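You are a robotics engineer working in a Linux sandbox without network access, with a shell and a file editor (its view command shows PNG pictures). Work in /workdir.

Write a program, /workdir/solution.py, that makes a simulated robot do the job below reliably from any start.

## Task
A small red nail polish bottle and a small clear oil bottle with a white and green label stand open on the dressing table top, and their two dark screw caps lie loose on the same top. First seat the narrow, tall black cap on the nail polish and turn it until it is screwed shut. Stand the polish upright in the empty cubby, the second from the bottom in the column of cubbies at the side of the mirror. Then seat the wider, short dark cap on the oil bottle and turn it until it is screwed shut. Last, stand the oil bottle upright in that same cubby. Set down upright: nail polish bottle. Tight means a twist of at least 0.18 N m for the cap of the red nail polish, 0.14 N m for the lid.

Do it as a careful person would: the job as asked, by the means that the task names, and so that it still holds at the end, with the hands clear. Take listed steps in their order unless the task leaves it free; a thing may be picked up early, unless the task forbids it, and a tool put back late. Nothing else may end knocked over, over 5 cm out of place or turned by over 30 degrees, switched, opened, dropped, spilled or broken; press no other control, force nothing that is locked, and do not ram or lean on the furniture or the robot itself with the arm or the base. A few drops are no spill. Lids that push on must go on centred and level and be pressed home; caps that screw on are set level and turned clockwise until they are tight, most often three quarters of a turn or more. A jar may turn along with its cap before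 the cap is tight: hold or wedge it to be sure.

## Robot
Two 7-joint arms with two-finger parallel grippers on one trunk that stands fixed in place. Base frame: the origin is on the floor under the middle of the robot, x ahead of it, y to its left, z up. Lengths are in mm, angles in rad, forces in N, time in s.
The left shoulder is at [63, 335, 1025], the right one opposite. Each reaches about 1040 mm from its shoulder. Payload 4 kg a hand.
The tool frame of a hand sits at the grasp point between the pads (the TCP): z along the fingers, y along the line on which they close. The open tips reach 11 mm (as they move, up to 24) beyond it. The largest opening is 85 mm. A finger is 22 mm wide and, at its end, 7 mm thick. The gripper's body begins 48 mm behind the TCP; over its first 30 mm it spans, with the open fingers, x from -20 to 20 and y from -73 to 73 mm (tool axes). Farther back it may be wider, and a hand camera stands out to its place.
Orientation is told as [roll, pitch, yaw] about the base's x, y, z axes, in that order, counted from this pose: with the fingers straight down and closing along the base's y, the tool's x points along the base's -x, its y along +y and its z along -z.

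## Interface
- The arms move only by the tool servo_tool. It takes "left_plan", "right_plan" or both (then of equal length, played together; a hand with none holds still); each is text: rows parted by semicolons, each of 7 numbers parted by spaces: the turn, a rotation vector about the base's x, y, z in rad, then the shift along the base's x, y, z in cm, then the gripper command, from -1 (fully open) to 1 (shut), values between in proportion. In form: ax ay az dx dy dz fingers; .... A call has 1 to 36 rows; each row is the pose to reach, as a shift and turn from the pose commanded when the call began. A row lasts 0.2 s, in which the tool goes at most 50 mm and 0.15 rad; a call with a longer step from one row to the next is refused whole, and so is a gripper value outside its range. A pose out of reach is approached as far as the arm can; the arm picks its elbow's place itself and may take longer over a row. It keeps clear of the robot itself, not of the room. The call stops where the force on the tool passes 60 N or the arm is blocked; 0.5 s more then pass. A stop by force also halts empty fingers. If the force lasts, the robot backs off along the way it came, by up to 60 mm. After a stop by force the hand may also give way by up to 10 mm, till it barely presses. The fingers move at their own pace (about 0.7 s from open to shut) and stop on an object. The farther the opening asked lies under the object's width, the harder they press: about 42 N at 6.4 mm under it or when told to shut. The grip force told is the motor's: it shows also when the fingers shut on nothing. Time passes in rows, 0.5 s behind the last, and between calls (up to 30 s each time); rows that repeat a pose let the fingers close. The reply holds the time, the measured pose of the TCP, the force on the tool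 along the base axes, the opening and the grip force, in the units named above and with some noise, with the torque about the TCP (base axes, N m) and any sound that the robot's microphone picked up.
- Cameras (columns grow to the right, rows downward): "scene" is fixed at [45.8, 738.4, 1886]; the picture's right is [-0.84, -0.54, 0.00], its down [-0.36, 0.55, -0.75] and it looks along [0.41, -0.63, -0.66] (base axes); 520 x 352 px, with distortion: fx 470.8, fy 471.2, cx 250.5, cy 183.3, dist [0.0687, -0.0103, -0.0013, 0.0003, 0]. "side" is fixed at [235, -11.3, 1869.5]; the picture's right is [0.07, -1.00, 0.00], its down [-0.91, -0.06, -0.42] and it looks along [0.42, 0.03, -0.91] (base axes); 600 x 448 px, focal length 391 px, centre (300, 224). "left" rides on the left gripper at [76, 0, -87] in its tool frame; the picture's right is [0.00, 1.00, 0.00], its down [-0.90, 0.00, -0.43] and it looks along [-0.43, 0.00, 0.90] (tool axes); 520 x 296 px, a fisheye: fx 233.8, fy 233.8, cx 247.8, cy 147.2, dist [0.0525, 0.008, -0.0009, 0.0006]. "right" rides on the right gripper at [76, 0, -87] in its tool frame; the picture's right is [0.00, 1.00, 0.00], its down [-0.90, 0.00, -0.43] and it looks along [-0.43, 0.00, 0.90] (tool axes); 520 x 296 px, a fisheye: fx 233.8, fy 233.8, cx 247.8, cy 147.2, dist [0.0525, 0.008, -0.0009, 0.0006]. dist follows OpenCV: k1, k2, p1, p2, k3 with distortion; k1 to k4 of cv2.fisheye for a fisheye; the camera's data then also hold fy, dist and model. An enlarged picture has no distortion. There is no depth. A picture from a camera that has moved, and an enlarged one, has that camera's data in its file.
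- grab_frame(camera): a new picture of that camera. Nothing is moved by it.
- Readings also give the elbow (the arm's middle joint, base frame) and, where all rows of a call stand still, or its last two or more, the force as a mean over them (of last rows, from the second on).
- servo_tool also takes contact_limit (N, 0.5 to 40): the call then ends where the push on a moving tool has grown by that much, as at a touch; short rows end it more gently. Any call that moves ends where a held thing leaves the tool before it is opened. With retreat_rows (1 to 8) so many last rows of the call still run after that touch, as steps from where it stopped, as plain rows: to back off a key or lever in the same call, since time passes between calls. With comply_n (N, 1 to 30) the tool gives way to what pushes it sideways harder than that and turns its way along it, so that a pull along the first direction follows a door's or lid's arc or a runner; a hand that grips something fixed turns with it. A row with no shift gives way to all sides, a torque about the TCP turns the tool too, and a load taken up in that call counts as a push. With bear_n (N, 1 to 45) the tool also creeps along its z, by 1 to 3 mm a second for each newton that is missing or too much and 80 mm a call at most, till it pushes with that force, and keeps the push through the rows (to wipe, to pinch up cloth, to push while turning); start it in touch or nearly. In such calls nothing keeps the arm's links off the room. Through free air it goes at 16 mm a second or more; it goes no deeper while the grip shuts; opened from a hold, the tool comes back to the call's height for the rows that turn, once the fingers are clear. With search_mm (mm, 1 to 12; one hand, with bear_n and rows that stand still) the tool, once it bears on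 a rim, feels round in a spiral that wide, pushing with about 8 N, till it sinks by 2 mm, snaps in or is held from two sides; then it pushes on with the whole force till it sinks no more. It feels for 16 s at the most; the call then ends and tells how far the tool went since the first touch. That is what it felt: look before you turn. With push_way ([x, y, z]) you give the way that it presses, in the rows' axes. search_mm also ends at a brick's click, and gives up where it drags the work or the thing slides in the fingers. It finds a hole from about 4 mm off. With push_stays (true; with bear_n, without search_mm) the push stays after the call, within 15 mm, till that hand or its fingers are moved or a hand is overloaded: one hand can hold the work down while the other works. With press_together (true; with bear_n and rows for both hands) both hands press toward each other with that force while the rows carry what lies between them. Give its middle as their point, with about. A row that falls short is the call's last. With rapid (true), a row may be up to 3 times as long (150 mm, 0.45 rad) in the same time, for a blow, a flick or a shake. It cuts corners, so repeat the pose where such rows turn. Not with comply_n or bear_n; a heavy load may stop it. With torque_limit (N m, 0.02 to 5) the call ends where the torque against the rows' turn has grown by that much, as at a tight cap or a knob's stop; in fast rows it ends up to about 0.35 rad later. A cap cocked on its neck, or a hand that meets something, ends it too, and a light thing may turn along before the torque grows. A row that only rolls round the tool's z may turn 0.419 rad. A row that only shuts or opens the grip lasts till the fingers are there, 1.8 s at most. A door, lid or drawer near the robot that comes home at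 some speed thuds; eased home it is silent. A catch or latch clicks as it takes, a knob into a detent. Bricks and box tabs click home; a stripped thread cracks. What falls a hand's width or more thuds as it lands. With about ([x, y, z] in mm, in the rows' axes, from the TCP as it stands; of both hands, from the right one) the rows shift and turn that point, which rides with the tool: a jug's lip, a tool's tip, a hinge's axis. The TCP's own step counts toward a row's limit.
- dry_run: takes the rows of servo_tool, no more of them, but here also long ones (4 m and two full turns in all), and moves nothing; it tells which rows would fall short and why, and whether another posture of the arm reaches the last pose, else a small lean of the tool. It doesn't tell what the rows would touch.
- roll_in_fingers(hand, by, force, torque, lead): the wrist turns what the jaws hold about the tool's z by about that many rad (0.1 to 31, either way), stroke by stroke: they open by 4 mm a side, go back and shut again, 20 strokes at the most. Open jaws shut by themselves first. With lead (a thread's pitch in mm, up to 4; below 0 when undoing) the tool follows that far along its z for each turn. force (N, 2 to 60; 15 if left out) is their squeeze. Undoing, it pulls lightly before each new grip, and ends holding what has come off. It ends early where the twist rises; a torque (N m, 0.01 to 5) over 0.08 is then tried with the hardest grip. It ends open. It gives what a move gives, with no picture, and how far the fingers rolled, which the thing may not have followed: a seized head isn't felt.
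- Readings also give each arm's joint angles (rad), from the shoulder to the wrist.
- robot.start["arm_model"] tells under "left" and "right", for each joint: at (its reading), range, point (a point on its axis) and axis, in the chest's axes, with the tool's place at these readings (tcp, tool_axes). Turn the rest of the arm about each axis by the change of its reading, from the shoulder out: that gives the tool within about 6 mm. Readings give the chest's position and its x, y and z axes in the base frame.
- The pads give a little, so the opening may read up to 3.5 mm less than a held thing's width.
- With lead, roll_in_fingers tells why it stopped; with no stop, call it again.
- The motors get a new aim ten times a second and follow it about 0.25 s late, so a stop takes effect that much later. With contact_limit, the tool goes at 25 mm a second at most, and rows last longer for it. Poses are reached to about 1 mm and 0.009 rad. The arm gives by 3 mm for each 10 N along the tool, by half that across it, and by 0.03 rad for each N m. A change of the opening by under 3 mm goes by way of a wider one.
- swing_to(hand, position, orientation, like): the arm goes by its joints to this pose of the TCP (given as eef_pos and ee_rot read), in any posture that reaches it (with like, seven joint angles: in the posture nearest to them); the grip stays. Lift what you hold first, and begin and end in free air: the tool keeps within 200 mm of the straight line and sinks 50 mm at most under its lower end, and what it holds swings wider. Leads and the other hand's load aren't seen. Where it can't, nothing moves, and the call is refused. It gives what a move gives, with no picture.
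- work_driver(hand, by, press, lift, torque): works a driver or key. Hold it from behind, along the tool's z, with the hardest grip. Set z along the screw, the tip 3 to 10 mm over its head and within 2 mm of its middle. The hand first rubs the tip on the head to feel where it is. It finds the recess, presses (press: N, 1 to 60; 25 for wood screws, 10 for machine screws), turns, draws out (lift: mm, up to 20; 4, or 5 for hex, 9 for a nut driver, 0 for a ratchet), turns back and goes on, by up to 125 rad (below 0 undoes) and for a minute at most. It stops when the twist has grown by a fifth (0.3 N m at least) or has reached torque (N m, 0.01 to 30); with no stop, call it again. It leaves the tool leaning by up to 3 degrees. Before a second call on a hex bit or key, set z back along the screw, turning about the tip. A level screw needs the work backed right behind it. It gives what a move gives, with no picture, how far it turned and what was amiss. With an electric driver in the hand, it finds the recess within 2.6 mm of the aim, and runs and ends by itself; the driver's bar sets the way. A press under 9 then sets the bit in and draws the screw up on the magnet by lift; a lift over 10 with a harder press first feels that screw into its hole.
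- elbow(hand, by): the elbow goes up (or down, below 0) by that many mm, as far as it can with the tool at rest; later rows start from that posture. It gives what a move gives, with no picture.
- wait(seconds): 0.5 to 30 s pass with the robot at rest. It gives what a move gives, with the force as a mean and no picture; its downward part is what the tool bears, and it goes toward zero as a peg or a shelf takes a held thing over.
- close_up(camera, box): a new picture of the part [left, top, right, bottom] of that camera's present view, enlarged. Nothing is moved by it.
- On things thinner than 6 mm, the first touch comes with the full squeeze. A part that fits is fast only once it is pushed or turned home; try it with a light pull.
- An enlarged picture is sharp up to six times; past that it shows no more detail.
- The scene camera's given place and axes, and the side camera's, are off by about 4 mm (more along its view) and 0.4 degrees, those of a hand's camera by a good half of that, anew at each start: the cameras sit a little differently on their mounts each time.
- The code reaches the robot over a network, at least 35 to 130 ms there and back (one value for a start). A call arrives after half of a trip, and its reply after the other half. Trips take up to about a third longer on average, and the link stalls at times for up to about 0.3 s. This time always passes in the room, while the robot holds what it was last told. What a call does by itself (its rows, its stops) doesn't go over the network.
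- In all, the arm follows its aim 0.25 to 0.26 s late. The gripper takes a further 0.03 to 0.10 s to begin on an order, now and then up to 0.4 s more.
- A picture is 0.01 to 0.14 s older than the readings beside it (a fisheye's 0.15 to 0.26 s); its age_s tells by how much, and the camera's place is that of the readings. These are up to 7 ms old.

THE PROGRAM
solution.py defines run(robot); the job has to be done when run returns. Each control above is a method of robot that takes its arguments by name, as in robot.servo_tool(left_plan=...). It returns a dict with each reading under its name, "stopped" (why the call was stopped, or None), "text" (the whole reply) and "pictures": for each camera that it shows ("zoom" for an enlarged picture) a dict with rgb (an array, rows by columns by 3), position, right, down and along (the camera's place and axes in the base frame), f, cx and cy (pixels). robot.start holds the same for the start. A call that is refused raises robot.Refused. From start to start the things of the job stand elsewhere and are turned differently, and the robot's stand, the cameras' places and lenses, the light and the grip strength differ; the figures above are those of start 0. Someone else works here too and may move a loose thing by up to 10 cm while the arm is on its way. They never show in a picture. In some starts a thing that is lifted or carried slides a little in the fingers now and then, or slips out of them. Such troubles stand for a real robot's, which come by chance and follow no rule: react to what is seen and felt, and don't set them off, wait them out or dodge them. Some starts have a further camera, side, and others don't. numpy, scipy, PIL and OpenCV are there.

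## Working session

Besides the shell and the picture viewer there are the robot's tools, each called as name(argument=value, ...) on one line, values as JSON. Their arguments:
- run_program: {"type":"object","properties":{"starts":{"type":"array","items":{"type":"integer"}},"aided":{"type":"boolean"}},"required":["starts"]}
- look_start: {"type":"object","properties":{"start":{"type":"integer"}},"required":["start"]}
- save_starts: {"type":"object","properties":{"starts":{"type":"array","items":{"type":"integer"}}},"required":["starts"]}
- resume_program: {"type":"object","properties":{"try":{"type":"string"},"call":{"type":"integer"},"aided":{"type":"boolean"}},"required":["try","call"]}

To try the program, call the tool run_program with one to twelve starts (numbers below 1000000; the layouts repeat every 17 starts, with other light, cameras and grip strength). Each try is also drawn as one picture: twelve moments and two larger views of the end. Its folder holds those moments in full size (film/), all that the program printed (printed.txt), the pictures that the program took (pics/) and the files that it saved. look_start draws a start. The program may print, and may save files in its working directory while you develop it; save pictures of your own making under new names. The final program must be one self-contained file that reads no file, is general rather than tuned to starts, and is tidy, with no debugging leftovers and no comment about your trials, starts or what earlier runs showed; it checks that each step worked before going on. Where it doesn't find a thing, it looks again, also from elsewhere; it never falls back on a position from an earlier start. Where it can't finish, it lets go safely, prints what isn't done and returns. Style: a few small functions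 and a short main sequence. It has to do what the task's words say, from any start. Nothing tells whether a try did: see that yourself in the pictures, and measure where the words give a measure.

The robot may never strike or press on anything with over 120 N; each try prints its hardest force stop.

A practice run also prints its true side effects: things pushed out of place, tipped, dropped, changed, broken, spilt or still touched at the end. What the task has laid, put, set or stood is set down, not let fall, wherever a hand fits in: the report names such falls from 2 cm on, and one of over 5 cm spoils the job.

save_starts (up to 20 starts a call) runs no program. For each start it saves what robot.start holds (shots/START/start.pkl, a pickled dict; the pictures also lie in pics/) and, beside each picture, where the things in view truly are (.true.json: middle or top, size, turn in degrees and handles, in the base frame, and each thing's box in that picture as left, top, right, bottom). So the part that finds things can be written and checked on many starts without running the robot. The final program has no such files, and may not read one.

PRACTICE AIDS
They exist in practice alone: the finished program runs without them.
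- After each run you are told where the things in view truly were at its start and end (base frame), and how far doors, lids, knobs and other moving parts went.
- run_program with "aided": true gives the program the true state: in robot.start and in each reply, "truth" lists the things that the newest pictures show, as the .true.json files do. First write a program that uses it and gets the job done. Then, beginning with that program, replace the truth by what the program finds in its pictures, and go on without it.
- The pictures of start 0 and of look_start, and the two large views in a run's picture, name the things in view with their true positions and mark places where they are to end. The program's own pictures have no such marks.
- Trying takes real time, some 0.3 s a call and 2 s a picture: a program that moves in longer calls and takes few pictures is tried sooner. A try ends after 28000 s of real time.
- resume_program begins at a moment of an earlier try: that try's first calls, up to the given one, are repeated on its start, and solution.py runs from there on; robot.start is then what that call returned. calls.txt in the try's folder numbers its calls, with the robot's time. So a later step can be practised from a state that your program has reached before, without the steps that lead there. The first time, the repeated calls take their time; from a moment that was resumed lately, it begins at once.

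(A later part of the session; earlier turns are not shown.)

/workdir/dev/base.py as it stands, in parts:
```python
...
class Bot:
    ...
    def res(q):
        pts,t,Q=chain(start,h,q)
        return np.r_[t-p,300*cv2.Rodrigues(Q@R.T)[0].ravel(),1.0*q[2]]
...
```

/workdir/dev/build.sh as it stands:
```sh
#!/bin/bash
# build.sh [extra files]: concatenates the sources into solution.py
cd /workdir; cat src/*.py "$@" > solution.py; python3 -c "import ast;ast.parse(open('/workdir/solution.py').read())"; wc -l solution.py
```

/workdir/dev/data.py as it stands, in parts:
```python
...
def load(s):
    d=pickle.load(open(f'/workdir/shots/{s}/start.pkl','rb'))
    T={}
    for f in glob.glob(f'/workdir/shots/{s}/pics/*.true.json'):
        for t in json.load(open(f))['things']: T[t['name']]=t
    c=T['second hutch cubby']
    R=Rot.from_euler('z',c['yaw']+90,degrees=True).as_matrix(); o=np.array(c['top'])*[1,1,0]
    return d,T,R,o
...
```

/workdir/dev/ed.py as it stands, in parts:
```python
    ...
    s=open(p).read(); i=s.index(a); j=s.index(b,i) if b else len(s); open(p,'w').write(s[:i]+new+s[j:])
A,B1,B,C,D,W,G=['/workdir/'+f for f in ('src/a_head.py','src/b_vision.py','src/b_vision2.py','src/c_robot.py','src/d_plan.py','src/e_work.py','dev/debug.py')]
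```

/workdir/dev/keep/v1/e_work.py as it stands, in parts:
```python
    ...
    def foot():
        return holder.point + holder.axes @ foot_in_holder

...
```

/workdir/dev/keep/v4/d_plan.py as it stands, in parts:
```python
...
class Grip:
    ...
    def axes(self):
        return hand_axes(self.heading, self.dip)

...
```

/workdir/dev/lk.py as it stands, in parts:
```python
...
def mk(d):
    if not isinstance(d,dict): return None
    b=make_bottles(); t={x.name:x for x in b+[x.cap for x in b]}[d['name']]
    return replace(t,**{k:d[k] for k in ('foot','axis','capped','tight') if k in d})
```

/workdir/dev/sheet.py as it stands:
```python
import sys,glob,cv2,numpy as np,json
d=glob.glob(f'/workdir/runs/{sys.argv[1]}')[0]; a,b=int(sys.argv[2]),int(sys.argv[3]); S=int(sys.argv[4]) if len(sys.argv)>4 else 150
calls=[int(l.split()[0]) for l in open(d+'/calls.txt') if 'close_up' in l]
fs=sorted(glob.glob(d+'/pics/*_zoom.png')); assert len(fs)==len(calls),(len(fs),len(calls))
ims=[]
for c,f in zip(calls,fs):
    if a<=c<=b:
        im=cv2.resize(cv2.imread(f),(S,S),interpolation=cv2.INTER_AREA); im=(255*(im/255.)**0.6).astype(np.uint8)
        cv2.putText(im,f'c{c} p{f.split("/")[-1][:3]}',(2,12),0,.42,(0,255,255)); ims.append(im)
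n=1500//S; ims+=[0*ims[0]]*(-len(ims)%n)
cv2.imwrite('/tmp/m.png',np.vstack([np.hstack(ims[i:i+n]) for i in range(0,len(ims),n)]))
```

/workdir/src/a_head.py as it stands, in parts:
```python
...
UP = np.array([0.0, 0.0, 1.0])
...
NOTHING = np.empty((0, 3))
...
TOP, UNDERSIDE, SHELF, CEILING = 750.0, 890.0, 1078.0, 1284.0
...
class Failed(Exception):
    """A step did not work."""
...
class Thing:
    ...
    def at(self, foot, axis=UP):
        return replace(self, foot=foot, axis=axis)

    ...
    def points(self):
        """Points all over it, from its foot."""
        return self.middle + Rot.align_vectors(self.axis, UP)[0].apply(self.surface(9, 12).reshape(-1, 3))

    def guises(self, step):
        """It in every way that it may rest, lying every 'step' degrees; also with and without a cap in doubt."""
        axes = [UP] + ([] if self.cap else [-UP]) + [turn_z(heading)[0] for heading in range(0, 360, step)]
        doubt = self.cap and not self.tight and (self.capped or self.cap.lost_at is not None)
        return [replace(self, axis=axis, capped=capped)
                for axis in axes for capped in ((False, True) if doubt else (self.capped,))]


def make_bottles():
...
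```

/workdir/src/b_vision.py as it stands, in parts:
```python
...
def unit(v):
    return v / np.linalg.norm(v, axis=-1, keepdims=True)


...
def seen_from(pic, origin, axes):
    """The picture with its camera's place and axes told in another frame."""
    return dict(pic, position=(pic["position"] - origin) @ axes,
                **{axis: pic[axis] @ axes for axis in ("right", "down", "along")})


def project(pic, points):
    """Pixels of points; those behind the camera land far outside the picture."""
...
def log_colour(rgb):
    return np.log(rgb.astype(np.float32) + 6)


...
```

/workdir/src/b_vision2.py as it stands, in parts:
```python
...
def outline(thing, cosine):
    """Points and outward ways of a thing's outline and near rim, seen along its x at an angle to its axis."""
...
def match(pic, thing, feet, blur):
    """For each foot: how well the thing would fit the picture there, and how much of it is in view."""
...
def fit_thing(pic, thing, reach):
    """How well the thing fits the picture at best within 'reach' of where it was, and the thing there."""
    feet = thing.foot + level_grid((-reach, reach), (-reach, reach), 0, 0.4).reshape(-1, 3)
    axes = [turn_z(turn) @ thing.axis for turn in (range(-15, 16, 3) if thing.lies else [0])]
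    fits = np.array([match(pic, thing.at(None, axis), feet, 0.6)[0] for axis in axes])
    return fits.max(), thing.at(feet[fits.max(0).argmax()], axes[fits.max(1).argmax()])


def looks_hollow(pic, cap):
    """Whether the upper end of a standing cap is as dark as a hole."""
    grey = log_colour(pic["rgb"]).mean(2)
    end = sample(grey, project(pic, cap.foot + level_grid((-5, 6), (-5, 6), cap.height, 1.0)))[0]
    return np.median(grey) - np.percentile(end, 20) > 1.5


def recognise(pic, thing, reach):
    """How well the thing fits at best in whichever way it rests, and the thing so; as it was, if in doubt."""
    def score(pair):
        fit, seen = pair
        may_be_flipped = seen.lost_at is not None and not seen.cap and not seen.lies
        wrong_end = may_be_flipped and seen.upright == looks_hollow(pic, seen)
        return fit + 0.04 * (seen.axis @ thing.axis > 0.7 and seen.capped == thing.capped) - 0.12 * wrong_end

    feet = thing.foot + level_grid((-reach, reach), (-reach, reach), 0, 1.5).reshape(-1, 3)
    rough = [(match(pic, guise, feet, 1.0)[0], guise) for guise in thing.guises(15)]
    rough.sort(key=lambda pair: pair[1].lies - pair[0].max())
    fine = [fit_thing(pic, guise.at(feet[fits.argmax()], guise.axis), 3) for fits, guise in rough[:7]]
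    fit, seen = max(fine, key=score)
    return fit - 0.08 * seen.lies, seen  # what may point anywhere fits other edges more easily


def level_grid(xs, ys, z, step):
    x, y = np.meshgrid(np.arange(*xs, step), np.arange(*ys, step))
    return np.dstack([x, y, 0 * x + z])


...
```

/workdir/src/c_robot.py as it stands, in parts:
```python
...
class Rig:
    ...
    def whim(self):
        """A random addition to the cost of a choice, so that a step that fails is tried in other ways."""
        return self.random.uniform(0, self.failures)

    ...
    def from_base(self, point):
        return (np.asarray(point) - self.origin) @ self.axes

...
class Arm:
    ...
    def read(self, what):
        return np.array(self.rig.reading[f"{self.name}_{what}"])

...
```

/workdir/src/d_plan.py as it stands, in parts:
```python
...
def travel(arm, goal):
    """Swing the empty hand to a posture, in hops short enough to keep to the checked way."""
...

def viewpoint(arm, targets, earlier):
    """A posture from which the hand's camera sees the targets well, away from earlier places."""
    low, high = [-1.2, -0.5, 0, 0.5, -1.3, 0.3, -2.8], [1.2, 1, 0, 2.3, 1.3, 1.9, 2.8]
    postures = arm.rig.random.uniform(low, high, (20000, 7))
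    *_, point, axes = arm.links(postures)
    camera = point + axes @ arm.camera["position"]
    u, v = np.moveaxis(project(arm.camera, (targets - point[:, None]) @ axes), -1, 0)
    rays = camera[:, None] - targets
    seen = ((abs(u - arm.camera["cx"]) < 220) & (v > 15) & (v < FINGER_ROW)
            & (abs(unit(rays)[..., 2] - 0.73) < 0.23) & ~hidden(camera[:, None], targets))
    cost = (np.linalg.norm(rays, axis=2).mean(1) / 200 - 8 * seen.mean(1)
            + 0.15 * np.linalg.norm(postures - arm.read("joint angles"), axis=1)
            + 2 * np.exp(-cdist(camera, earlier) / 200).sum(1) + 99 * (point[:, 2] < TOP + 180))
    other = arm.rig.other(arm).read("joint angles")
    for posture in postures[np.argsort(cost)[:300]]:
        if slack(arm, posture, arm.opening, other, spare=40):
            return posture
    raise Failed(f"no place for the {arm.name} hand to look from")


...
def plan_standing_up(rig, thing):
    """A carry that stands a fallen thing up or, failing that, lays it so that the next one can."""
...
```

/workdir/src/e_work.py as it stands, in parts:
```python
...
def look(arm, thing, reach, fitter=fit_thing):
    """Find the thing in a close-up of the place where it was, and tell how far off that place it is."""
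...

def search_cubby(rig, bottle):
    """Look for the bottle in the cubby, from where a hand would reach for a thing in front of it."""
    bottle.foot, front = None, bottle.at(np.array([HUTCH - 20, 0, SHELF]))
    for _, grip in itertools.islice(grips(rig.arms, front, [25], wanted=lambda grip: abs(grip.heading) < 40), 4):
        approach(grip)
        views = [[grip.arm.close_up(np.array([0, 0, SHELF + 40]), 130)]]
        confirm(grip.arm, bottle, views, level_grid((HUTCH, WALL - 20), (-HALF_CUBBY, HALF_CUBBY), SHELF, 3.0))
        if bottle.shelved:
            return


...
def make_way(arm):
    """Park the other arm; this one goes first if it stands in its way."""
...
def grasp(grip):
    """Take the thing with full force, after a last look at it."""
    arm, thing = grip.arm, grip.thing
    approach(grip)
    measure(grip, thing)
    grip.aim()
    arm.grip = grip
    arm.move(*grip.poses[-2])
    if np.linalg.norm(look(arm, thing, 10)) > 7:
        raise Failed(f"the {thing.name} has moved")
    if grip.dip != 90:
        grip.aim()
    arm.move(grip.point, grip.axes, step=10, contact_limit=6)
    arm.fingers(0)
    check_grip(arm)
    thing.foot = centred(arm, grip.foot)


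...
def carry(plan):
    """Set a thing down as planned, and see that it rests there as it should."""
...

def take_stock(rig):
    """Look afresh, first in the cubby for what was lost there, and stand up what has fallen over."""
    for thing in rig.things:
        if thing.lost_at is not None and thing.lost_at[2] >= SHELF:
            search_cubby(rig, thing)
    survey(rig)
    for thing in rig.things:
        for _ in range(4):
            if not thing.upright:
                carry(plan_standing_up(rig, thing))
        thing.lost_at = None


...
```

```bash
cd /workdir && cat dev/data.py dev/t_rec.py dev/t_set.py dev/mkset.py dev/x_drop2.py dev/x_flip.py| cut -c1-260; cat > dev/pp.py <<'EOF'
import sys,time,glob,json; sys.path.insert(0,'/workdir/dev')
from data import load
exec(''.join(open(f).read() for f in sorted(glob.glob('/workdir/src/*.py'))))
def getpic(run,n):
    d=glob.glob(f'/workdir/runs/{run}')[0]; s=int(d.split('start')[1])%17; _,T,R,o=load(s)
    j=json.load(open(f'{d}/pics/{n:03d}_zoom.json')); pic={k:np.array(v) if isinstance(v,list) else v for k,v in j.items()}
    pic['rgb']=cv2.imread(f'{d}/pics/{n:03d}_zoom.png')[...,::-1].copy()
    return seen_from(pic,o,R)
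def ground(pic,uv,z):
    r=pic['along']+pic['right']*(uv[0]-pic['cx'])/pic['f']+pic['down']*(uv[1]-pic['cy'])/pic['f']
    p=pic['position']+r*(z-pic['position'][2])/r[2]; return np.array([p[0],p[1],TOP])
def redspot(pic):
    c=log_colour(pic['rgb']); m=(c[...,0]-c[...,1])>0.6
    n,l,st,ce=cv2.connectedComponentsWithStats(m.astype(np.uint8)); return ce[1+st[1:,4].argmax()]
def draw(pic,t,col=(0,255,0),im=None):
    im=(255*(pic['rgb']/255.)**0.6).astype(np.uint8) if im is None else im
    mid=t.foot+t.middle; ray=mid-pic['position']; pts,_=outline(t,-unit(ray)@t.axis); a=unit(np.cross(t.axis,ray)); F=np.array([np.cross(a,t.axis),a,t.axis])
    for u,v in project(pic,mid+pts@F): cv2.circle(im,(int(u),int(v)),2,col,-1)
    return im
EOF
cd dev; cat > /tmp/t.py <<'EOF'
import sys; sys.path.insert(0,'/workdir/dev')
from pp import *
p,o=make_bottles(); ims=[]
for n in (55,56,61,62,66,80,84,97):
    pic=getpic('036_start1050',n); p.foot=ground(pic,redspot(pic),TOP+13); p.axis=UP; p.lost_at=p.foot
    feet=p.foot+level_grid((-18,18),(-18,18),0,1.5).reshape(-1,3); res=[]
    for g in p.guises(15)+[p.at(None,-UP)]:
        f=match(pic,g,feet,1.0)[0]; res.append((f.max(),g.at(feet[f.argmax()],g.axis)))
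    res.sort(key=lambda r:-r[0]); fine=sorted([fit_thing(pic,g,3) for _,g in res[:10]],key=lambda r:-r[0])
    print(n,pic['rgb'].shape,[(round(float(f),2),int(np.degrees(np.arctan2(g.axis[1],g.axis[0]))) if g.lies else ('up' if g.upright else 'down')) for f,g in fine], fine[0][1].foot.round())
    im=draw(pic,fine[0][1]); u,v=redspot(pic).astype(int); h=int(pic['f']*35/np.linalg.norm(p.foot-pic['position']))
    ims.append(cv2.resize(cv2.getRectSubPix(im,(2*h,2*h),(float(u),float(v))),(350,350))[...,::-1])
cv2.imwrite('/tmp/m.png',np.vstack([np.hstack(ims[:4]),np.hstack(ims[4:])]))
EOF
OMP_NUM_THREADS=1 python3 /tmp/t.py
```

```text
import json,pickle,glob,sys
sys.path.insert(0,'/workdir/dev')
from base import *
def load(s):
    d=pickle.load(open(f'/workdir/shots/{s}/start.pkl','rb'))
    T={}
    for f in glob.glob(f'/workdir/shots/{s}/pics/*.true.json'):
        for t in json.load(open(f))['things']: T[t['name']]=t
    c=T['second hutch cubby']
    R=Rot.from_euler('z',c['yaw']+90,degrees=True).as_matrix(); o=np.array(c['top'])*[1,1,0]
    return d,T,R,o
def warp(P,pts):
    sh=pts.shape[:2]; uv=project(P,pts.reshape(-1,3)).reshape(*sh,2).astype(np.float32)
    return cv2.remap(P['rgb'],uv[...,0],uv[...,1],cv2.INTER_CUBIC)
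def grid(im,a0,da,b0,db,step=50):
    im=im.copy();h,w=im.shape[:2]
    for v in range(-2000,2500,step):
        r=int(round((v-a0)/da)); c=int(round((v-b0)/db))
        if 0<=r<h: im[r,::6]=(255,255,0); cv2.putText(im,str(v),(0,r-2),0,.35,(255,255,0))
        if 0<=c<w: im[::6,c]=(255,255,0); cv2.putText(im,str(v),(c+2,10),0,.35,(255,255,0))
    return im
import sys; sys.path.insert(0,'/workdir/dev')
from lk import *
for a in sys.argv[1:]:
    d,ks=a.split(':')
    for k in ks.split(','):
        pic,old,seen,fit,T=pickle.load(open(f'/workdir/runs/{d}/look{int(k):02d}.pkl','rb'))
        t=mk(old); t.lost_at=t.foot; t0=time.time()
        if abs(t.axis[2])>.5: t.axis=UP
        f,s=recognise(pic,t,16); print(d,k,t.name,T[0][1] if T else '',t.axis.round(1),'->',round(f,2),s.axis.round(1),round(time.time()-t0,1))
import sys; sys.path.insert(0,'/workdir/dev')
from lk import *
if len(sys.argv)>2: exec(open(sys.argv[2]).read())
S=pickle.load(open('/tmp/set.pkl','rb')); name=sys.argv[1]; out=[]
for n,views,feet in S:
    t=mk(dict(name=name)); grid=table_grid(3.0)
    fits=np.mean([grid_fits(p,t,grid) for p in views],0)
    if name!='nail polish': fits[np.linalg.norm(grid-feet['nail polish'],axis=2)<20]=-1
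    dist=np.linalg.norm(grid-feet[name],axis=2)
    tr=fits[dist<12].max(); f=np.where(dist>25,fits,-9); out.append((tr-f.max(),tr,f.max(),n,grid.reshape(-1,3)[f.argmax()][:2]))
out.sort(key=lambda o:o[0])
for o in out[:8]: print('%.2f true %.2f false %.2f'%o[:3],*o[3:])
print('median margin',np.median([o[0] for o in out]).round(3),'min true',min(o[1] for o in out).round(2),'max false',max(o[2] for o in out).round(2))
import sys; sys.path.insert(0,'/workdir/dev')
from lk import *
from data import load
import json,re
def rd(f):
    P=json.load(open(f[:-4]+'.json')); P={k:(np.array(v) if isinstance(v,list) else v) for k,v in P.items()}; P['rgb']=cv2.imread(f)[...,::-1].copy(); return P
S=[]
for d in sorted(glob.glob('/workdir/runs/01[789]_*')+glob.glob('/workdir/runs/02[2-9]_*')):
    s=int(d.split('start')[1]); _,T,R,o=load(s%17)
    cks=sorted(glob.glob(d+'/ck*.pkl'))
    if len(cks)<2: continue
    rig=pickle.load(open(cks[1],'rb')); rig=rig.get('rig',rig)
    try: A,O=rig['axes'],rig['origin']
    except Exception as e: print(d,e); continue
    fs=sorted(glob.glob(d+'/pics/*_zoom.png'))[:6]
    P=[seen_from(rd(f),O,A) for f in fs]
    f3=lambda c:(np.array(c)-O)@A*[1,1,0]+UP*TOP
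    cap=lambda p:f3(R@p+o)
    feet={'nail polish':f3(T['nail polish bottle']['centre']),'oil bottle':f3(T['oil dropper bottle']['centre']),'tall cap':cap([-299,241,0]),'short cap':cap([-289,1,0])}
    S.append((d[14:],[P[:3],P[3:]],feet))
pickle.dump(S,open('/tmp/set.pkl','wb')); print(len(S))
print(sorted({(int(n.split('start')[1])%17,*[int(v) for v in f['oil bottle'][:2]//10*10],*[int(v) for v in f['nail polish'][:2]//10*10]) for n,_,f in S}))


_follow, _tighten, DROPPED = follow, tighten, set()
def follow(arm, way):
    thing = arm.grip.thing
    if way[-1][0][2] > SHELF and thing.name not in DROPPED:
        DROPPED.add(thing.name)
        f = np.random.default_rng(int(abs(arm.point[0]) * 1000)).uniform(0.05, 0.5 if int(arm.rig.origin[0]) % 2 else 1.0)
        (p, a), (q, b) = way[:2]
        _follow(arm, [(p, a), (p + (q - p) * f, Rot.from_rotvec(Rot.from_matrix(b @ a.T).as_rotvec() * f).as_matrix() @ a)])
        DEBUG.say('DROP', thing.name, arm.point - [0, 0, TOP])
        arm.fingers(thing.width + 8); arm.fingers(0); check_grip(arm)
    _follow(arm, way)



def lay(rig, thing, axis_of):
    poses = (place.at(place.foot, axis) for place in free_places(rig, thing, 70)[::3] for axis in axis_of)
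    return plan_carry(rig, thing, poses)


_run = run
def run(robot):
    polish, oil = make_bottles()
    rig = Rig(robot, [polish, oil])
    find_dresser(rig); take_stock(rig)
    for cap in (oil.cap, polish.cap):
        try:
            H = [turn_z(h)[0] for h in range(0, 360, 30)]
            def ready(pose):
                return any(grips(rig.arms, pose, [115])) and plan_carry(rig, pose, [p.at(p.foot, -UP) for p in free_places(rig, pose)[:24:3]])
            poses = (place.at(place.foot, axis) for place in free_places(rig, cap, 70)[::3] for axis in H)
            plan = plan_carry(rig, cap, itertools.islice(filter(ready, poses), 16))
            want = plan[2].thing.axis
            carry(plan)
            if cap.axis @ want < 0: cap.axis = -cap.axis
            carry(ready(cap) or None)
        except Failed as e:
            DEBUG.failed(rig); let_go(rig)
    for t in (oil.cap, polish.cap): t.lost_at = t.foot
    try:
        survey(rig)
        for t in (oil.cap, polish.cap):
            t.axis = -UP
            g = next(grips(rig.arms, t, [90]))[1]; approach(g); look(g.arm, t, 10, recognise); t.axis = -UP
        for t in (oil.cap, polish.cap):
            for _ in range(4):
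                if not t.upright: carry(plan_standing_up(rig, t))
    except Failed as e:
        DEBUG.failed(rig); let_go(rig)
    DEBUG.end(rig)
55 (520, 520, 3) [(0.46, -180), (0.46, -180), (0.45, 180), (0.35, -12), (0.34, -14), (0.32, -3), (0.3, 'down'), (0.29, -99), (0.26, 81), (0.23, 'up')] [-25. 204. 750.]
56 (520, 520, 3) [(0.32, 105), (0.31, 105), (0.31, 8), (0.3, 90), (0.3, 171), (0.3, 168), (0.29, -72), (0.29, 90), (0.28, -105), (0.26, -171)] [-71. 338. 750.]
61 (520, 520, 3) [(0.36, 87), (0.36, 'up'), (0.35, 84), (0.35, 33), (0.33, 174), (0.32, -120), (0.32, 129), (0.3, -119), (0.28, 108), (0.28, 135)] [-66. 232. 750.]
62 (520, 520, 3) [(0.41, -174), (0.41, -174), (0.36, 45), (0.36, -132), (0.36, 45), (0.35, 45), (0.34, 'up'), (0.32, -165), (0.32, -119), (0.31, -120)] [-62. 302. 750.]
66 (520, 520, 3) [(0.6, -96), (0.6, 81), (0.6, 81), (0.59, -96), (0.59, -87), (0.55, -105), (0.52, 90), (0.48, -59), (0.48, -69), (0.46, 'up')] [-216.  113.  750.]
80 (520, 520, 3) [(0.69, 81), (0.64, -96), (0.62, -96), (0.61, 84), (0.59, 92), (0.58, 74), (0.56, -66), (0.55, -65), (0.53, 'up'), (0.49, -108)] [-216.  133.  750.]
84 (520, 520, 3) [(0.66, -93), (0.66, 84), (0.66, 84), (0.65, 90), (0.63, -93), (0.61, -90), (0.57, -72), (0.55, -59), (0.48, -117), (0.39, 'up')] [-218.  113.  750.]
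97 (520, 520, 3) [(0.89, 'down'), (0.86, 'up'), (0.68, 110), (0.67, 117), (0.65, 120), (0.63, 105), (0.61, 90), (0.56, -72), (0.51, -153), (0.47, 165)] [-207.   98.  750.]
```

View /tmp/m.png

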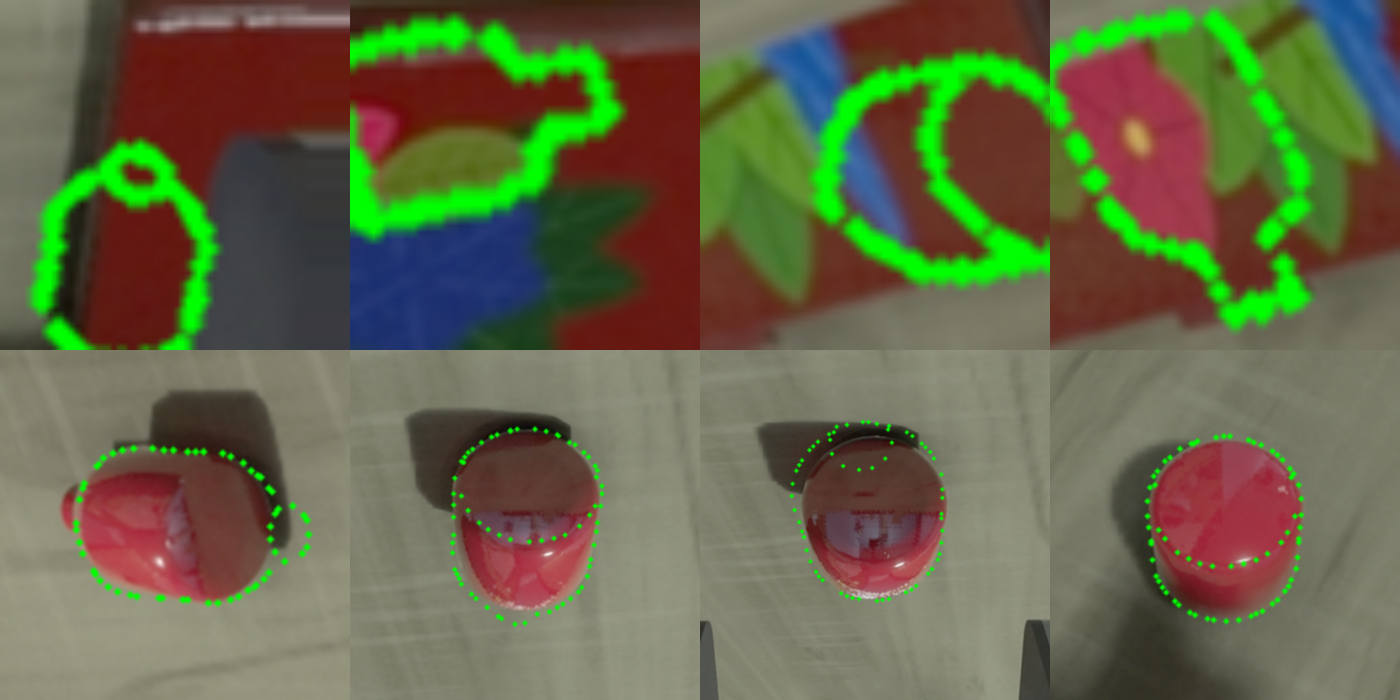

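```bash
cd /workdir && awk '{printf "%s%s ", ($1%10==0?$1":":""), substr($4,1,2)}' runs/036_start1056/calls.txt | cut -c480-1200; echo; awk '{printf "%s%s ", ($1%10==0?$1":":""), substr($4,1,2)}' runs/036_start1048/calls.txt | cut -c400-1000;  python3 dev/sheet.py 036_start1056 150 290 150
```

```text
se se se se se 150:se se wa cl se sw sw sw sw sw 160:wa cl se wa cl se se se se se 170:se se se se se wa cl se sw sw 180:wa cl se wa cl se se se sw sw 190:sw sw sw cl cl cl sw sw cl cl 200:cl wa cl wa cl se sw sw sw sw 210:sw wa cl se wa cl se se se sw 220:sw sw sw sw cl cl cl sw sw cl 230:cl cl wa cl wa cl se sw sw sw 240:sw sw wa cl se wa cl se se se 250:se sw sw wa cl se wa cl se sw 260:wa cl se wa cl se wa cl se se 270:se se se se se se se se se se 280:se se se se se se se se se se 290:wa wa wa wa wa wa se wa wa wa 300:wa wa wa se se se se se se sw 310:sw se sw wa cl se wa cl se se 320:se se se se se se se se se wa 330:cl sw sw sw sw sw sw se sw sw 340:cl wa cl sw sw 

wa cl se se se se se se se 130:se se se se wa cl sw sw sw sw 140:sw se sw sw sw sw wa cl se wa 150:cl se se se sw sw wa cl se wa 160:cl se sw wa cl se wa cl se wa 170:cl se se se se se se se se se 180:se se se se se sw sw sw sw sw 190:cl cl cl sw sw sw sw cl cl cl 200:wa cl sw sw se sw sw sw sw wa 210:cl se wa cl se se se sw sw wa 220:cl se wa cl se se se se se se 230:se se se se se se se se se se 240:wa wa wa wa wa wa se wa wa wa 250:wa wa wa se wa wa wa wa wa wa 260:se se se se se se sw sw sw sw 270:sw sw se sw sw sw wa cl se wa 280:cl se se se se se se se se se 290:se wa cl se sw sw sw sw sw
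```

View /tmp/m.png

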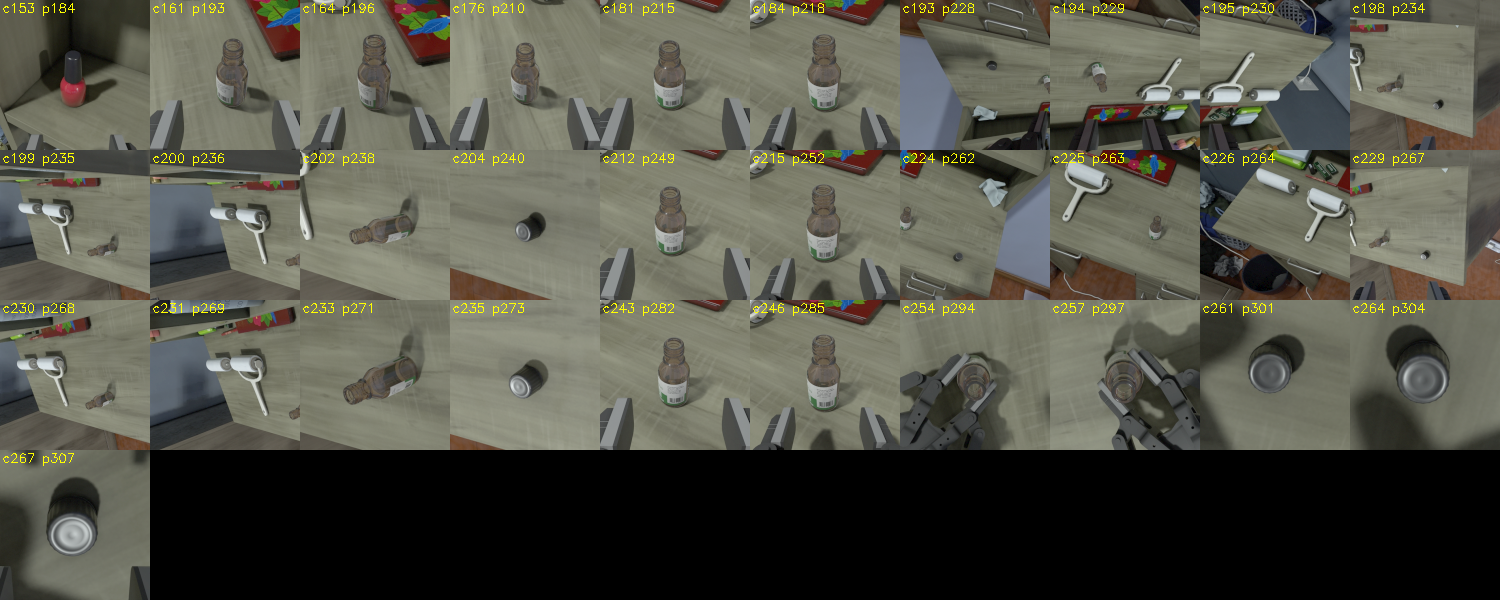

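```bash
cd /workdir/dev; cat > /tmp/t.py <<'EOF'
import sys; sys.path.insert(0,'/workdir/dev')
from pp import *
p,o=make_bottles(); ims=[]
for n in (210,215,218,238,249,252,271,282,285,294):
    pic=getpic('036_start1056',n); o.foot=ground(pic,(260,260),TOP+40); o.axis=UP
    f,s=fit_thing(pic,o,14)
    feet=s.foot+level_grid((-12,12),(-12,12),0,0.4).reshape(-1,3); F=match(pic,o,feet,0.6)[0]; far=np.linalg.norm(feet-s.foot,axis=1)>4; k=np.where(far,F,-1).argmax()
    ray=unit(pic['position']-s.foot-s.middle)
    print(n,round(float(f),2),s.foot[:2].round(1),'second',round(float(F[k]),2),feet[k][:2].round(1),'elev %.0f'%np.degrees(np.arcsin(ray[2])),ray[:2].round(2))
    if n in (215,218,249,252): ims.append(cv2.resize(draw(pic,s),(380,380))[...,::-1])
cv2.imwrite('/tmp/m.png',np.hstack(ims))
EOF
OMP_NUM_THREADS=1 python3 /tmp/t.py
```

```text
210 0.56 [-250.5  171.3] second 0.48 [-249.3  175.3] elev 52 [-0.15 -0.6 ]
215 0.49 [-255.4  172.6] second 0.42 [-251.8  174.6] elev 50 [-0.54 -0.34]
218 0.41 [-256.6  172.5] second 0.43 [-249.   176.9] elev 45 [-0.6  -0.36]
238 0.6 [-255.4  168.6] second 0.42 [-254.2  164.2] elev 35 [ 0.24 -0.79]
249 0.49 [-255.6  172.6] second 0.43 [-251.2  175.4] elev 49 [-0.56 -0.34]
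252 0.4 [-250.9  175.6] second 0.38 [-242.1  182. ] elev 44 [-0.62 -0.37]
271 0.62 [-256.3  172.5] second 0.41 [-257.5  176.5] elev 36 [ 0.29 -0.76]
282 0.48 [-255.5  172.5] second 0.43 [-251.9  175.3] elev 49 [-0.56 -0.33]
285 0.41 [-253.9  174.1] second 0.41 [-250.7  176.5] elev 45 [-0.61 -0.36]
294 0.52 [-251.1  177.1] second 0.45 [-254.3  169.9] elev 75 [0.05 0.25]
```

View /tmp/m.png

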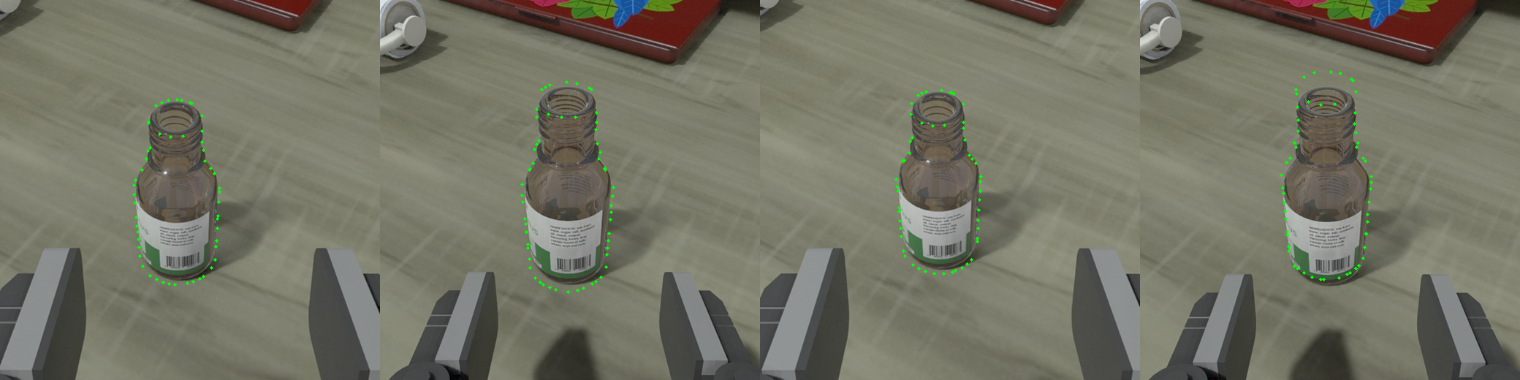

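```bash
cd /workdir/dev; cat lk.py; cat > /tmp/t.py <<'EOF'
import sys,re; sys.path.insert(0,'/workdir/dev')
from lk import *
import collections
R=collections.defaultdict(list)
for d in sorted(glob.glob('/workdir/runs/0'+sys.argv[1]+'_*')):
    for l in open(d+'/log.txt'):
        m=re.search(r'look(\d+) \w+ (nail polish|oil bottle).*REC',l)
        if not m or 'axis' in l: continue
        pic,old,seen,fit,T=pickle.load(open(f'{d}/look{int(m[1]):02d}.pkl','rb'))
        t=mk(seen)
        if fit<t.least_fit: continue
        feet=t.foot+level_grid((-18,18),(-18,18),0,1.5).reshape(-1,3); g=t.at(None,-UP)
        f,_=fit_thing(pic,g.at(feet[match(pic,g,feet,1.0)[0].argmax()],-UP),3)
        el=np.degrees(np.arcsin(unit(pic['position']-t.foot-t.middle)[2]))
        R[t.name,t.capped].append((round(float(fit-f),2),int(el),round(float(fit),2)))
for k,v in R.items(): print(k,len(v),sorted(v)[:9])
EOF
(OMP_NUM_THREADS=1 python3 /tmp/t.py 27 > /tmp/a.txt &); OMP_NUM_THREADS=1 python3 /tmp/t.py 30; sleep 5; cat /tmp/a.txt
```

```text
import sys,time,glob,pickle,os
exec(''.join(open(f).read() for f in sorted(glob.glob('/workdir/src/*.py'))))
def mk(d):
    if not isinstance(d,dict): return None
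    b=make_bottles(); t={x.name:x for x in b+[x.cap for x in b]}[d['name']]
    return replace(t,**{k:d[k] for k in ('foot','axis','capped','tight') if k in d})
('nail polish', False) 19 [(-0.02, 81, 0.82), (0.01, 60, 0.73), (0.06, 58, 0.74), (0.11, 64, 0.83), (0.13, 64, 0.83), (0.2, 53, 0.82), (0.25, 51, 0.85), (0.27, 42, 0.84), (0.27, 44, 0.83)]
('oil bottle', False) 22 [(0.22, 48, 0.47), (0.3, 40, 0.5), (0.31, 34, 0.52), (0.32, 39, 0.53), (0.32, 51, 0.6), (0.32, 59, 0.59), (0.34, 35, 0.55), (0.35, 42, 0.6), (0.37, 41, 0.63)]
('nail polish', True) 22 [(0.36, 42, 0.74), (0.44, 31, 0.73), (0.44, 31, 0.76), (0.44, 42, 0.79), (0.44, 43, 0.77), (0.44, 44, 0.76), (0.45, 33, 0.71), (0.45, 34, 0.75), (0.46, 30, 0.8)]
('oil bottle', True) 11 [(0.28, 42, 0.68), (0.33, 42, 0.6), (0.33, 43, 0.64), (0.34, 41, 0.62), (0.35, 42, 0.67), (0.37, 41, 0.62), (0.37, 42, 0.69), (0.38, 41, 0.63), (0.39, 41, 0.62)]
('nail polish', False) 22 [(-0.05, 81, 0.82), (-0.05, 81, 0.83), (0.05, 82, 0.79), (0.13, 61, 0.84), (0.17, 55, 0.87), (0.2, 54, 0.81), (0.21, 53, 0.83), (0.23, 51, 0.83), (0.23, 53, 0.81)]
('oil bottle', False) 20 [(0.17, 35, 0.43), (0.21, 39, 0.42), (0.25, 61, 0.55), (0.29, 35, 0.59), (0.31, 51, 0.57), (0.31, 58, 0.63), (0.34, 48, 0.57), (0.36, 47, 0.6), (0.37, 31, 0.62)]
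('nail polish', True) 25 [(0.42, 30, 0.77), (0.42, 30, 0.79), (0.42, 44, 0.73), (0.43, 32, 0.7), (0.44, 30, 0.79), (0.44, 34, 0.72), (0.44, 42, 0.77), (0.44, 53, 0.72), (0.45, 42, 0.75)]
('oil bottle', True) 12 [(0.25, 42, 0.54), (0.32, 41, 0.67), (0.34, 42, 0.65), (0.36, 41, 0.64), (0.37, 41, 0.62), (0.37, 42, 0.65), (0.37, 42, 0.69), (0.38, 41, 0.66), (0.39, 41, 0.67)]
```

```bash
cd /workdir && cat dev/mk_resume.py dev/x_resume.py dev/ed.py; cut -c1-200 dev/ck_inc.py | head; cat dev/x_drop.py; python3 - <<'EOF'
p='src/e_work.py'; s=open(p).read()
def rep(a,b):
    global s
    assert s.count(a)==1,a
    s=s.replace(a,b)
rep('''    if np.linalg.norm(look(arm, thing, 10)) > 7:
        raise''','''    shift = look(arm, thing, 10)
    if np.linalg.norm(shift if grip.dip == 90 else shift @ grip.axes[:, 1]) > 7:
        raise''')
rep('''def search_cubby(rig, bottle):''','''def look_side_on(rig, bottle):
    """Look at the bottle across its axis; seen along it, its two ends are alike."""
    arm = min(rig.arms, key=lambda arm: np.linalg.norm(rig.from_base(arm.shoulder) - bottle.foot) + 50 * rig.whim())
    with contextlib.suppress(Failed):
        make_way(arm)
        travel(arm, viewpoint(arm, bottle.foot + bottle.points[::9], across=bottle.axis))
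        look(arm, bottle, 30, recognise)


def search_cubby(rig, bottle):''')
rep('''def take_stock(rig):
''','''def stand_up(rig, thing):
    """Stand a thing up that may have fallen over."""
    for _ in range(5):
        if thing.cap and not thing.shelved:
            look_side_on(rig, thing)
        if thing.upright:
            thing.lost_at = None
            return
        carry(plan_standing_up(rig, thing))
    raise Failed(f"the {thing.name} could not be stood up")


def take_stock(rig):
''')
rep('''        for _ in range(4):
            if not thing.upright:
                carry(plan_standing_up(rig, thing))
        thing.lost_at = None
''','''        if thing.lost_at is not None or not thing.upright:
            stand_up(rig, thing)
''')
open(p,'w').write(s)
p='src/d_plan.py'; s=open(p).read()
rep('''def viewpoint(arm, targets, earlier):
    """A posture from which the hand's camera sees the targets well, away from earlier places."""''','''def viewpoint(arm, targets, earlier=NOTHING, across=np.zeros(3)):
    """A posture from which the hand's camera sees the targets well, away from earlier places or across an axis."""''')
rep('''- 8 * seen.mean(1)
''','''- 8 * seen.mean(1) + 5 * abs(unit(rays) @ across).mean(1)
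''')
open(p,'w').write(s)
p='src/a_head.py'; s=open(p).read()
rep('''axes = [UP] + ([] if self.cap else [-UP]) + [turn''','''axes = [UP, -UP] + [turn''')
open(p,'w').write(s)
p='src/b_vision2.py'; s=open(p).read()
rep('''        may_be_flipped = seen.lost_at is not None and not seen.cap and not seen.lies
        wrong_end = may_be_flipped and seen.upright == looks_hollow(pic, seen)
        return fit + 0.04 * (seen.axis @ thing.axis > 0.7 and seen.capped == thing.capped) - 0.12 * wrong_end
''','''        if seen.cap:
            fit -= 0.08 * (seen.axis[2] < -0.5)  # from above, a bottle on its neck is like an upright one
        elif seen.lost_at is not None and not seen.lies:
            fit -= 0.12 * (seen.upright == looks_hollow(pic, seen))
        return fit + 0.04 * (seen.axis @ thing.axis > 0.7 and seen.capped == thing.capped)
''')
rep('rough[:7]','rough[:8]')
open(p,'w').write(s)
EOF
```

```text
"""mk_resume.py CK : writes dev/ck_inc.py with restore(robot) for a resumed practice run."""
import sys,pickle,base64,zlib,numpy as np
c=pickle.load(open(sys.argv[1],'rb'))
c['start']=dict(c['start']); c['start'].pop('truth',None)
c['start']['pictures']={k:dict(p,rgb=np.zeros_like(p['rgb'])) for k,p in c['start']['pictures'].items()}
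blob=base64.b64encode(zlib.compress(pickle.dumps(c))).decode()
open('/workdir/dev/ck_inc.py','w').write(f'''

def restore(robot):
    import pickle, base64, zlib
    c = pickle.loads(zlib.decompress(base64.b64decode({blob!r})))
    class F: start = c['start']
    b = make_bottles(); rig = Rig(F, b); rig.robot = robot
    for k, v in c['rig'].items(): setattr(rig, k, v)
    rig.reading.update(c['reading']); T = {{x.name: x for x in b + [x.cap for x in b]}}
    for d in c['things']:
        for k, v in d.items(): setattr(T[d['name']], k, v)
    for a, o in zip(rig.arms, c['openings']): a.opening = o
    return rig, c['step']
''')


def run(robot):
    rig, done = restore(robot); polish, oil = rig.bottles; DEBUG.step = done
    steps = [(screw_shut, polish), (shelve, polish), (screw_shut, oil), (shelve, oil), (check_shelved, polish)]
    rig.failures = max(rig.failures, 1)
    try:
        take_stock(rig)
        for step in steps[done:]:
            attempt(rig, *step); DEBUG.say('done', step[0].__name__)
    except Failed as why:
        print('Not done', why)
    DEBUG.end(rig)
def rep(p,a,b):
    s=open(p).read(); assert s.count(a)==1,(p,a,s.count(a)); open(p,'w').write(s.replace(a,b))
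def cut(p,a,b,new):
    s=open(p).read(); i=s.index(a); j=s.index(b,i) if b else len(s); open(p,'w').write(s[:i]+new+s[j:])
A,B1,B,C,D,W,G=['/workdir/'+f for f in ('src/a_head.py','src/b_vision.py','src/b_vision2.py','src/c_robot.py','src/d_plan.py','src/e_work.py','dev/debug.py')]


def restore(robot):
    import pickle, base64, zlib
    c = pickle.loads(zlib.decompress(base64.b64decode('eJzs3HuUXPddIHg9bUW2pX6/H9XVb6nV6ock612lbrVKUqultmxnHCB2uqWWuxVZLUvtV4iDAzGO2T5gJsWAzTKYEzghnD2GXZ5hAWlmN4HDIycTzsLJMCExhACbcHB4zTK89nerutrSrb5md
    class F: start = c['start']
    b = make_bottles(); rig = Rig(F, b); rig.robot = robot
    for k, v in c['rig'].items(): setattr(rig, k, v)
    rig.reading.update(c['reading']); T = {x.name: x for x in b + [x.cap for x in b]}
    for d in c['things']:


_follow, _tighten, DROPPED = follow, tighten, set()
def follow(arm, way):
    thing = arm.grip.thing
    if way[-1][0][2] > SHELF and thing.name not in DROPPED:
        DROPPED.add(thing.name)
        f = np.random.default_rng(int(abs(arm.point[0]) * 1000)).uniform(0.05, 0.5)
        (p, a), (q, b) = way[:2]
        _follow(arm, [(p, a), (p + (q - p) * f, Rot.from_rotvec(Rot.from_matrix(b @ a.T).as_rotvec() * f).as_matrix() @ a)])
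        DEBUG.say('DROP', thing.name, arm.point - [0, 0, TOP])
        arm.fingers(thing.width + 8); arm.fingers(0); check_grip(arm)
    _follow(arm, way)

def tighten(turn, mouth, twist):
    _tighten(turn, mouth, twist)
    if int(turn.arm.rig.origin[0]) % 2: return
    arm = turn.arm; arm.fingers(turn.thing.width + 10); arm.move(arm.point, turn.poses[1][1]); arm.fingers(0); out = []
    for _ in range(9):
        arm.slide(np.zeros(3), UP * 0.05); out.append(felt_twist(arm))
    DEBUG.say('UNDO', twist, np.array(out))
    _tighten(turn, mouth, twist)
```

save_starts(starts=[1050])

```text
shots/1050: start.pkl, pics/000_scene.true.json, pics/000_right.true.json, pics/000_left.true.json, pics/000_side.true.json
```

```bash
cd /workdir && python3 - <<'EOF'
import sys; sys.path.insert(0,'dev')
from ed import *
rep(W,'''    for _ in range(5):
        work, first =''','''    for _ in range(5):
        if not bottle.capped and bottle.cap.foot is None:
            raise Failed(f"the {bottle.cap.name} has come off")
        work, first =''')
EOF
cat > dev/mk_res2.py <<'EOF'
import sys,pickle,os,numpy as np; sys.path.insert(0,'/workdir/dev')
from data import load
s=int(sys.argv[1]); d,T,R,o=load(s)
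c=dict(step=0,start=d,rig=dict(axes=R,origin=o),reading={},openings=[85.,85.],things=eval(sys.argv[2]))
pickle.dump(c,open('/tmp/ck.pkl','wb')); os.system('python3 /workdir/dev/mk_resume.py /tmp/ck.pkl')
p='/workdir/dev/ck_inc.py'; t=open(p).read().replace("rig.reading.update(c['reading'])","rig.reading.update(robot.start)"); open(p,'w').write(t)
EOF
sleep 20; ls shots/1050; python3 dev/mk_res2.py 1050 "[dict(name='nail polish',lost_at=np.array([-215.,120,790]))]" && dev/build.sh dev/debug.py dev/ck_inc.py dev/x_resume.py
```

```text
pics
start.pkl
1424 solution.py
```

resume_program(try="036_start1050", call=37)

```text
start 1050: the program ran to its end; ended at 758 s after 316 calls; force stops 0; side effects: none; picture: runs/038_start1050/film.png
truly, at the start (base frame, mm): nail polish bottle middle [670.0, 25.0, 769.0], turned 114.0 degrees; second hutch cubby top [734.0, -212.0, 1078.0], turned -135.0 degrees; oil dropper bottle middle [471.0, -41.0, 790.0], turned 20.0 degrees; hair spray can middle [707.0, -269.0, 1377.0], turned -135.0 degrees; lid middle [707.0, -269.0, 1444.0], turned -135.0 degrees
truly, at the end (base frame, mm): nail polish bottle middle [751.0, -170.0, 1097.0], turned -87.0 degrees; second hutch cubby top [734.0, -212.0, 1078.0], turned -135.0 degrees; oil dropper bottle middle [708.0, -213.0, 1118.0], turned 20.0 degrees; cap of the red nail polish middle [751.0, -170.0, 1123.0], turned 2.0 degrees; lid middle [708.0, -213.0, 1153.0], turned -23.0 degrees; lotion cap middle [754.0, -134.0, 1024.0], turned -95.0 degrees; shampoo cap middle [824.0, -94.0, 1048.0], turned -75.0 degrees; body lotion bottle middle [754.0, -134.0, 965.0], turned -95.0 degrees; hand cream tube middle [709.0, -214.0, 977.0], turned -115.0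 degrees; conditioner cap middle [861.0, -130.0, 1048.0], turned -75.0 degrees; shampoo bottle middle [824.0, -94.0, 975.0], turned -75.0 degrees; water spray pump middle [880.0, -43.0, 1045.0], slid to -0.0 (shut 0.0, open 5.0); perfume cap middle [817.0, -47.0, 928.0], turned -135.0 degrees; miniature perfume bottle middle [817.0, -47.0, 916.0], turned -135.0 degrees; tube cap middle [709.0, -214.0, 913.0], turned -115.0 degrees; conditioner bottle middle [861.0, -130.0, 975.0], turned -75.0 degrees
truly, parts that move: upper dressing table drawer slides from 0 (shut) to 265 (open) mm: 0 at the start, 0 to 0 on the way, 0 at the end; hair pin case lid turns from 0 (shut) to 115 (open) degrees: -0 at the start, -0 to -0 on the way, -0 at the end; water spray pump slides from 0 (shut) to 5 (open) mm: -0 at the start, -0 to -0 on the way, -0 at the end; lower dressing table drawer slides from 0 (shut) to 265 (open) mm: 0 at the start, 0 to 0 on the way, 0 at the end; white roller drum turns from 0 (shut) to 360 (open) degrees: -1.6 at the start, -1.6 to -1.6 on the way, -1.6 at the end; wide dressing table drawer slides from 0 (shut) to 265 (open) mm: 0 at the start, 0 to 0 on the way, 0 at the end
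The tall cap is tight at 0.27 N m.
The short cap is tight at 0.22 N m.
```

resume_program(try="036_start1050", call=119)

```text
start 1050: the program ran to its end; ended at 547 s after 70 calls; force stops 0; side effects: nail polish tipped; essential oil tipped; essential oil was dropped, not set down; oil dropper bottle was let fall 66 cm into its place; picture: runs/039_start1050/film.png
truly, at the start (base frame, mm): nail polish bottle middle [670.0, 25.0, 769.0], turned 114.0 degrees; second hutch cubby top [734.0, -212.0, 1078.0], turned -135.0 degrees; oil dropper bottle middle [471.0, -41.0, 790.0], turned 20.0 degrees; hair spray can middle [707.0, -269.0, 1377.0], turned -135.0 degrees; lid middle [707.0, -269.0, 1444.0], turned -135.0 degrees
truly, at the end (base frame, mm): 
truly, parts that move: water spray pump slides from 0 (shut) to 5 (open) mm: -0 at the start, -0 to -0 on the way, -0 at the end; upper dressing table drawer slides from 0 (shut) to 265 (open) mm: 0 at the start, 0 to 0 on the way, 0 at the end; hair pin case lid turns from 0 (shut) to 115 (open) degrees: -0 at the start, -0 to -0 on the way, -0 at the end; white roller drum turns from 0 (shut) to 360 (open) degrees: -1.6 at the start, -1.6 to -1.6 on the way, -1.6 at the end; lower dressing table drawer slides from 0 (shut) to 265 (open) mm: 0 at the start, 0 to 0 on the way, 0 at the end
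Not done no way was found to bring the things to where they are needed
```

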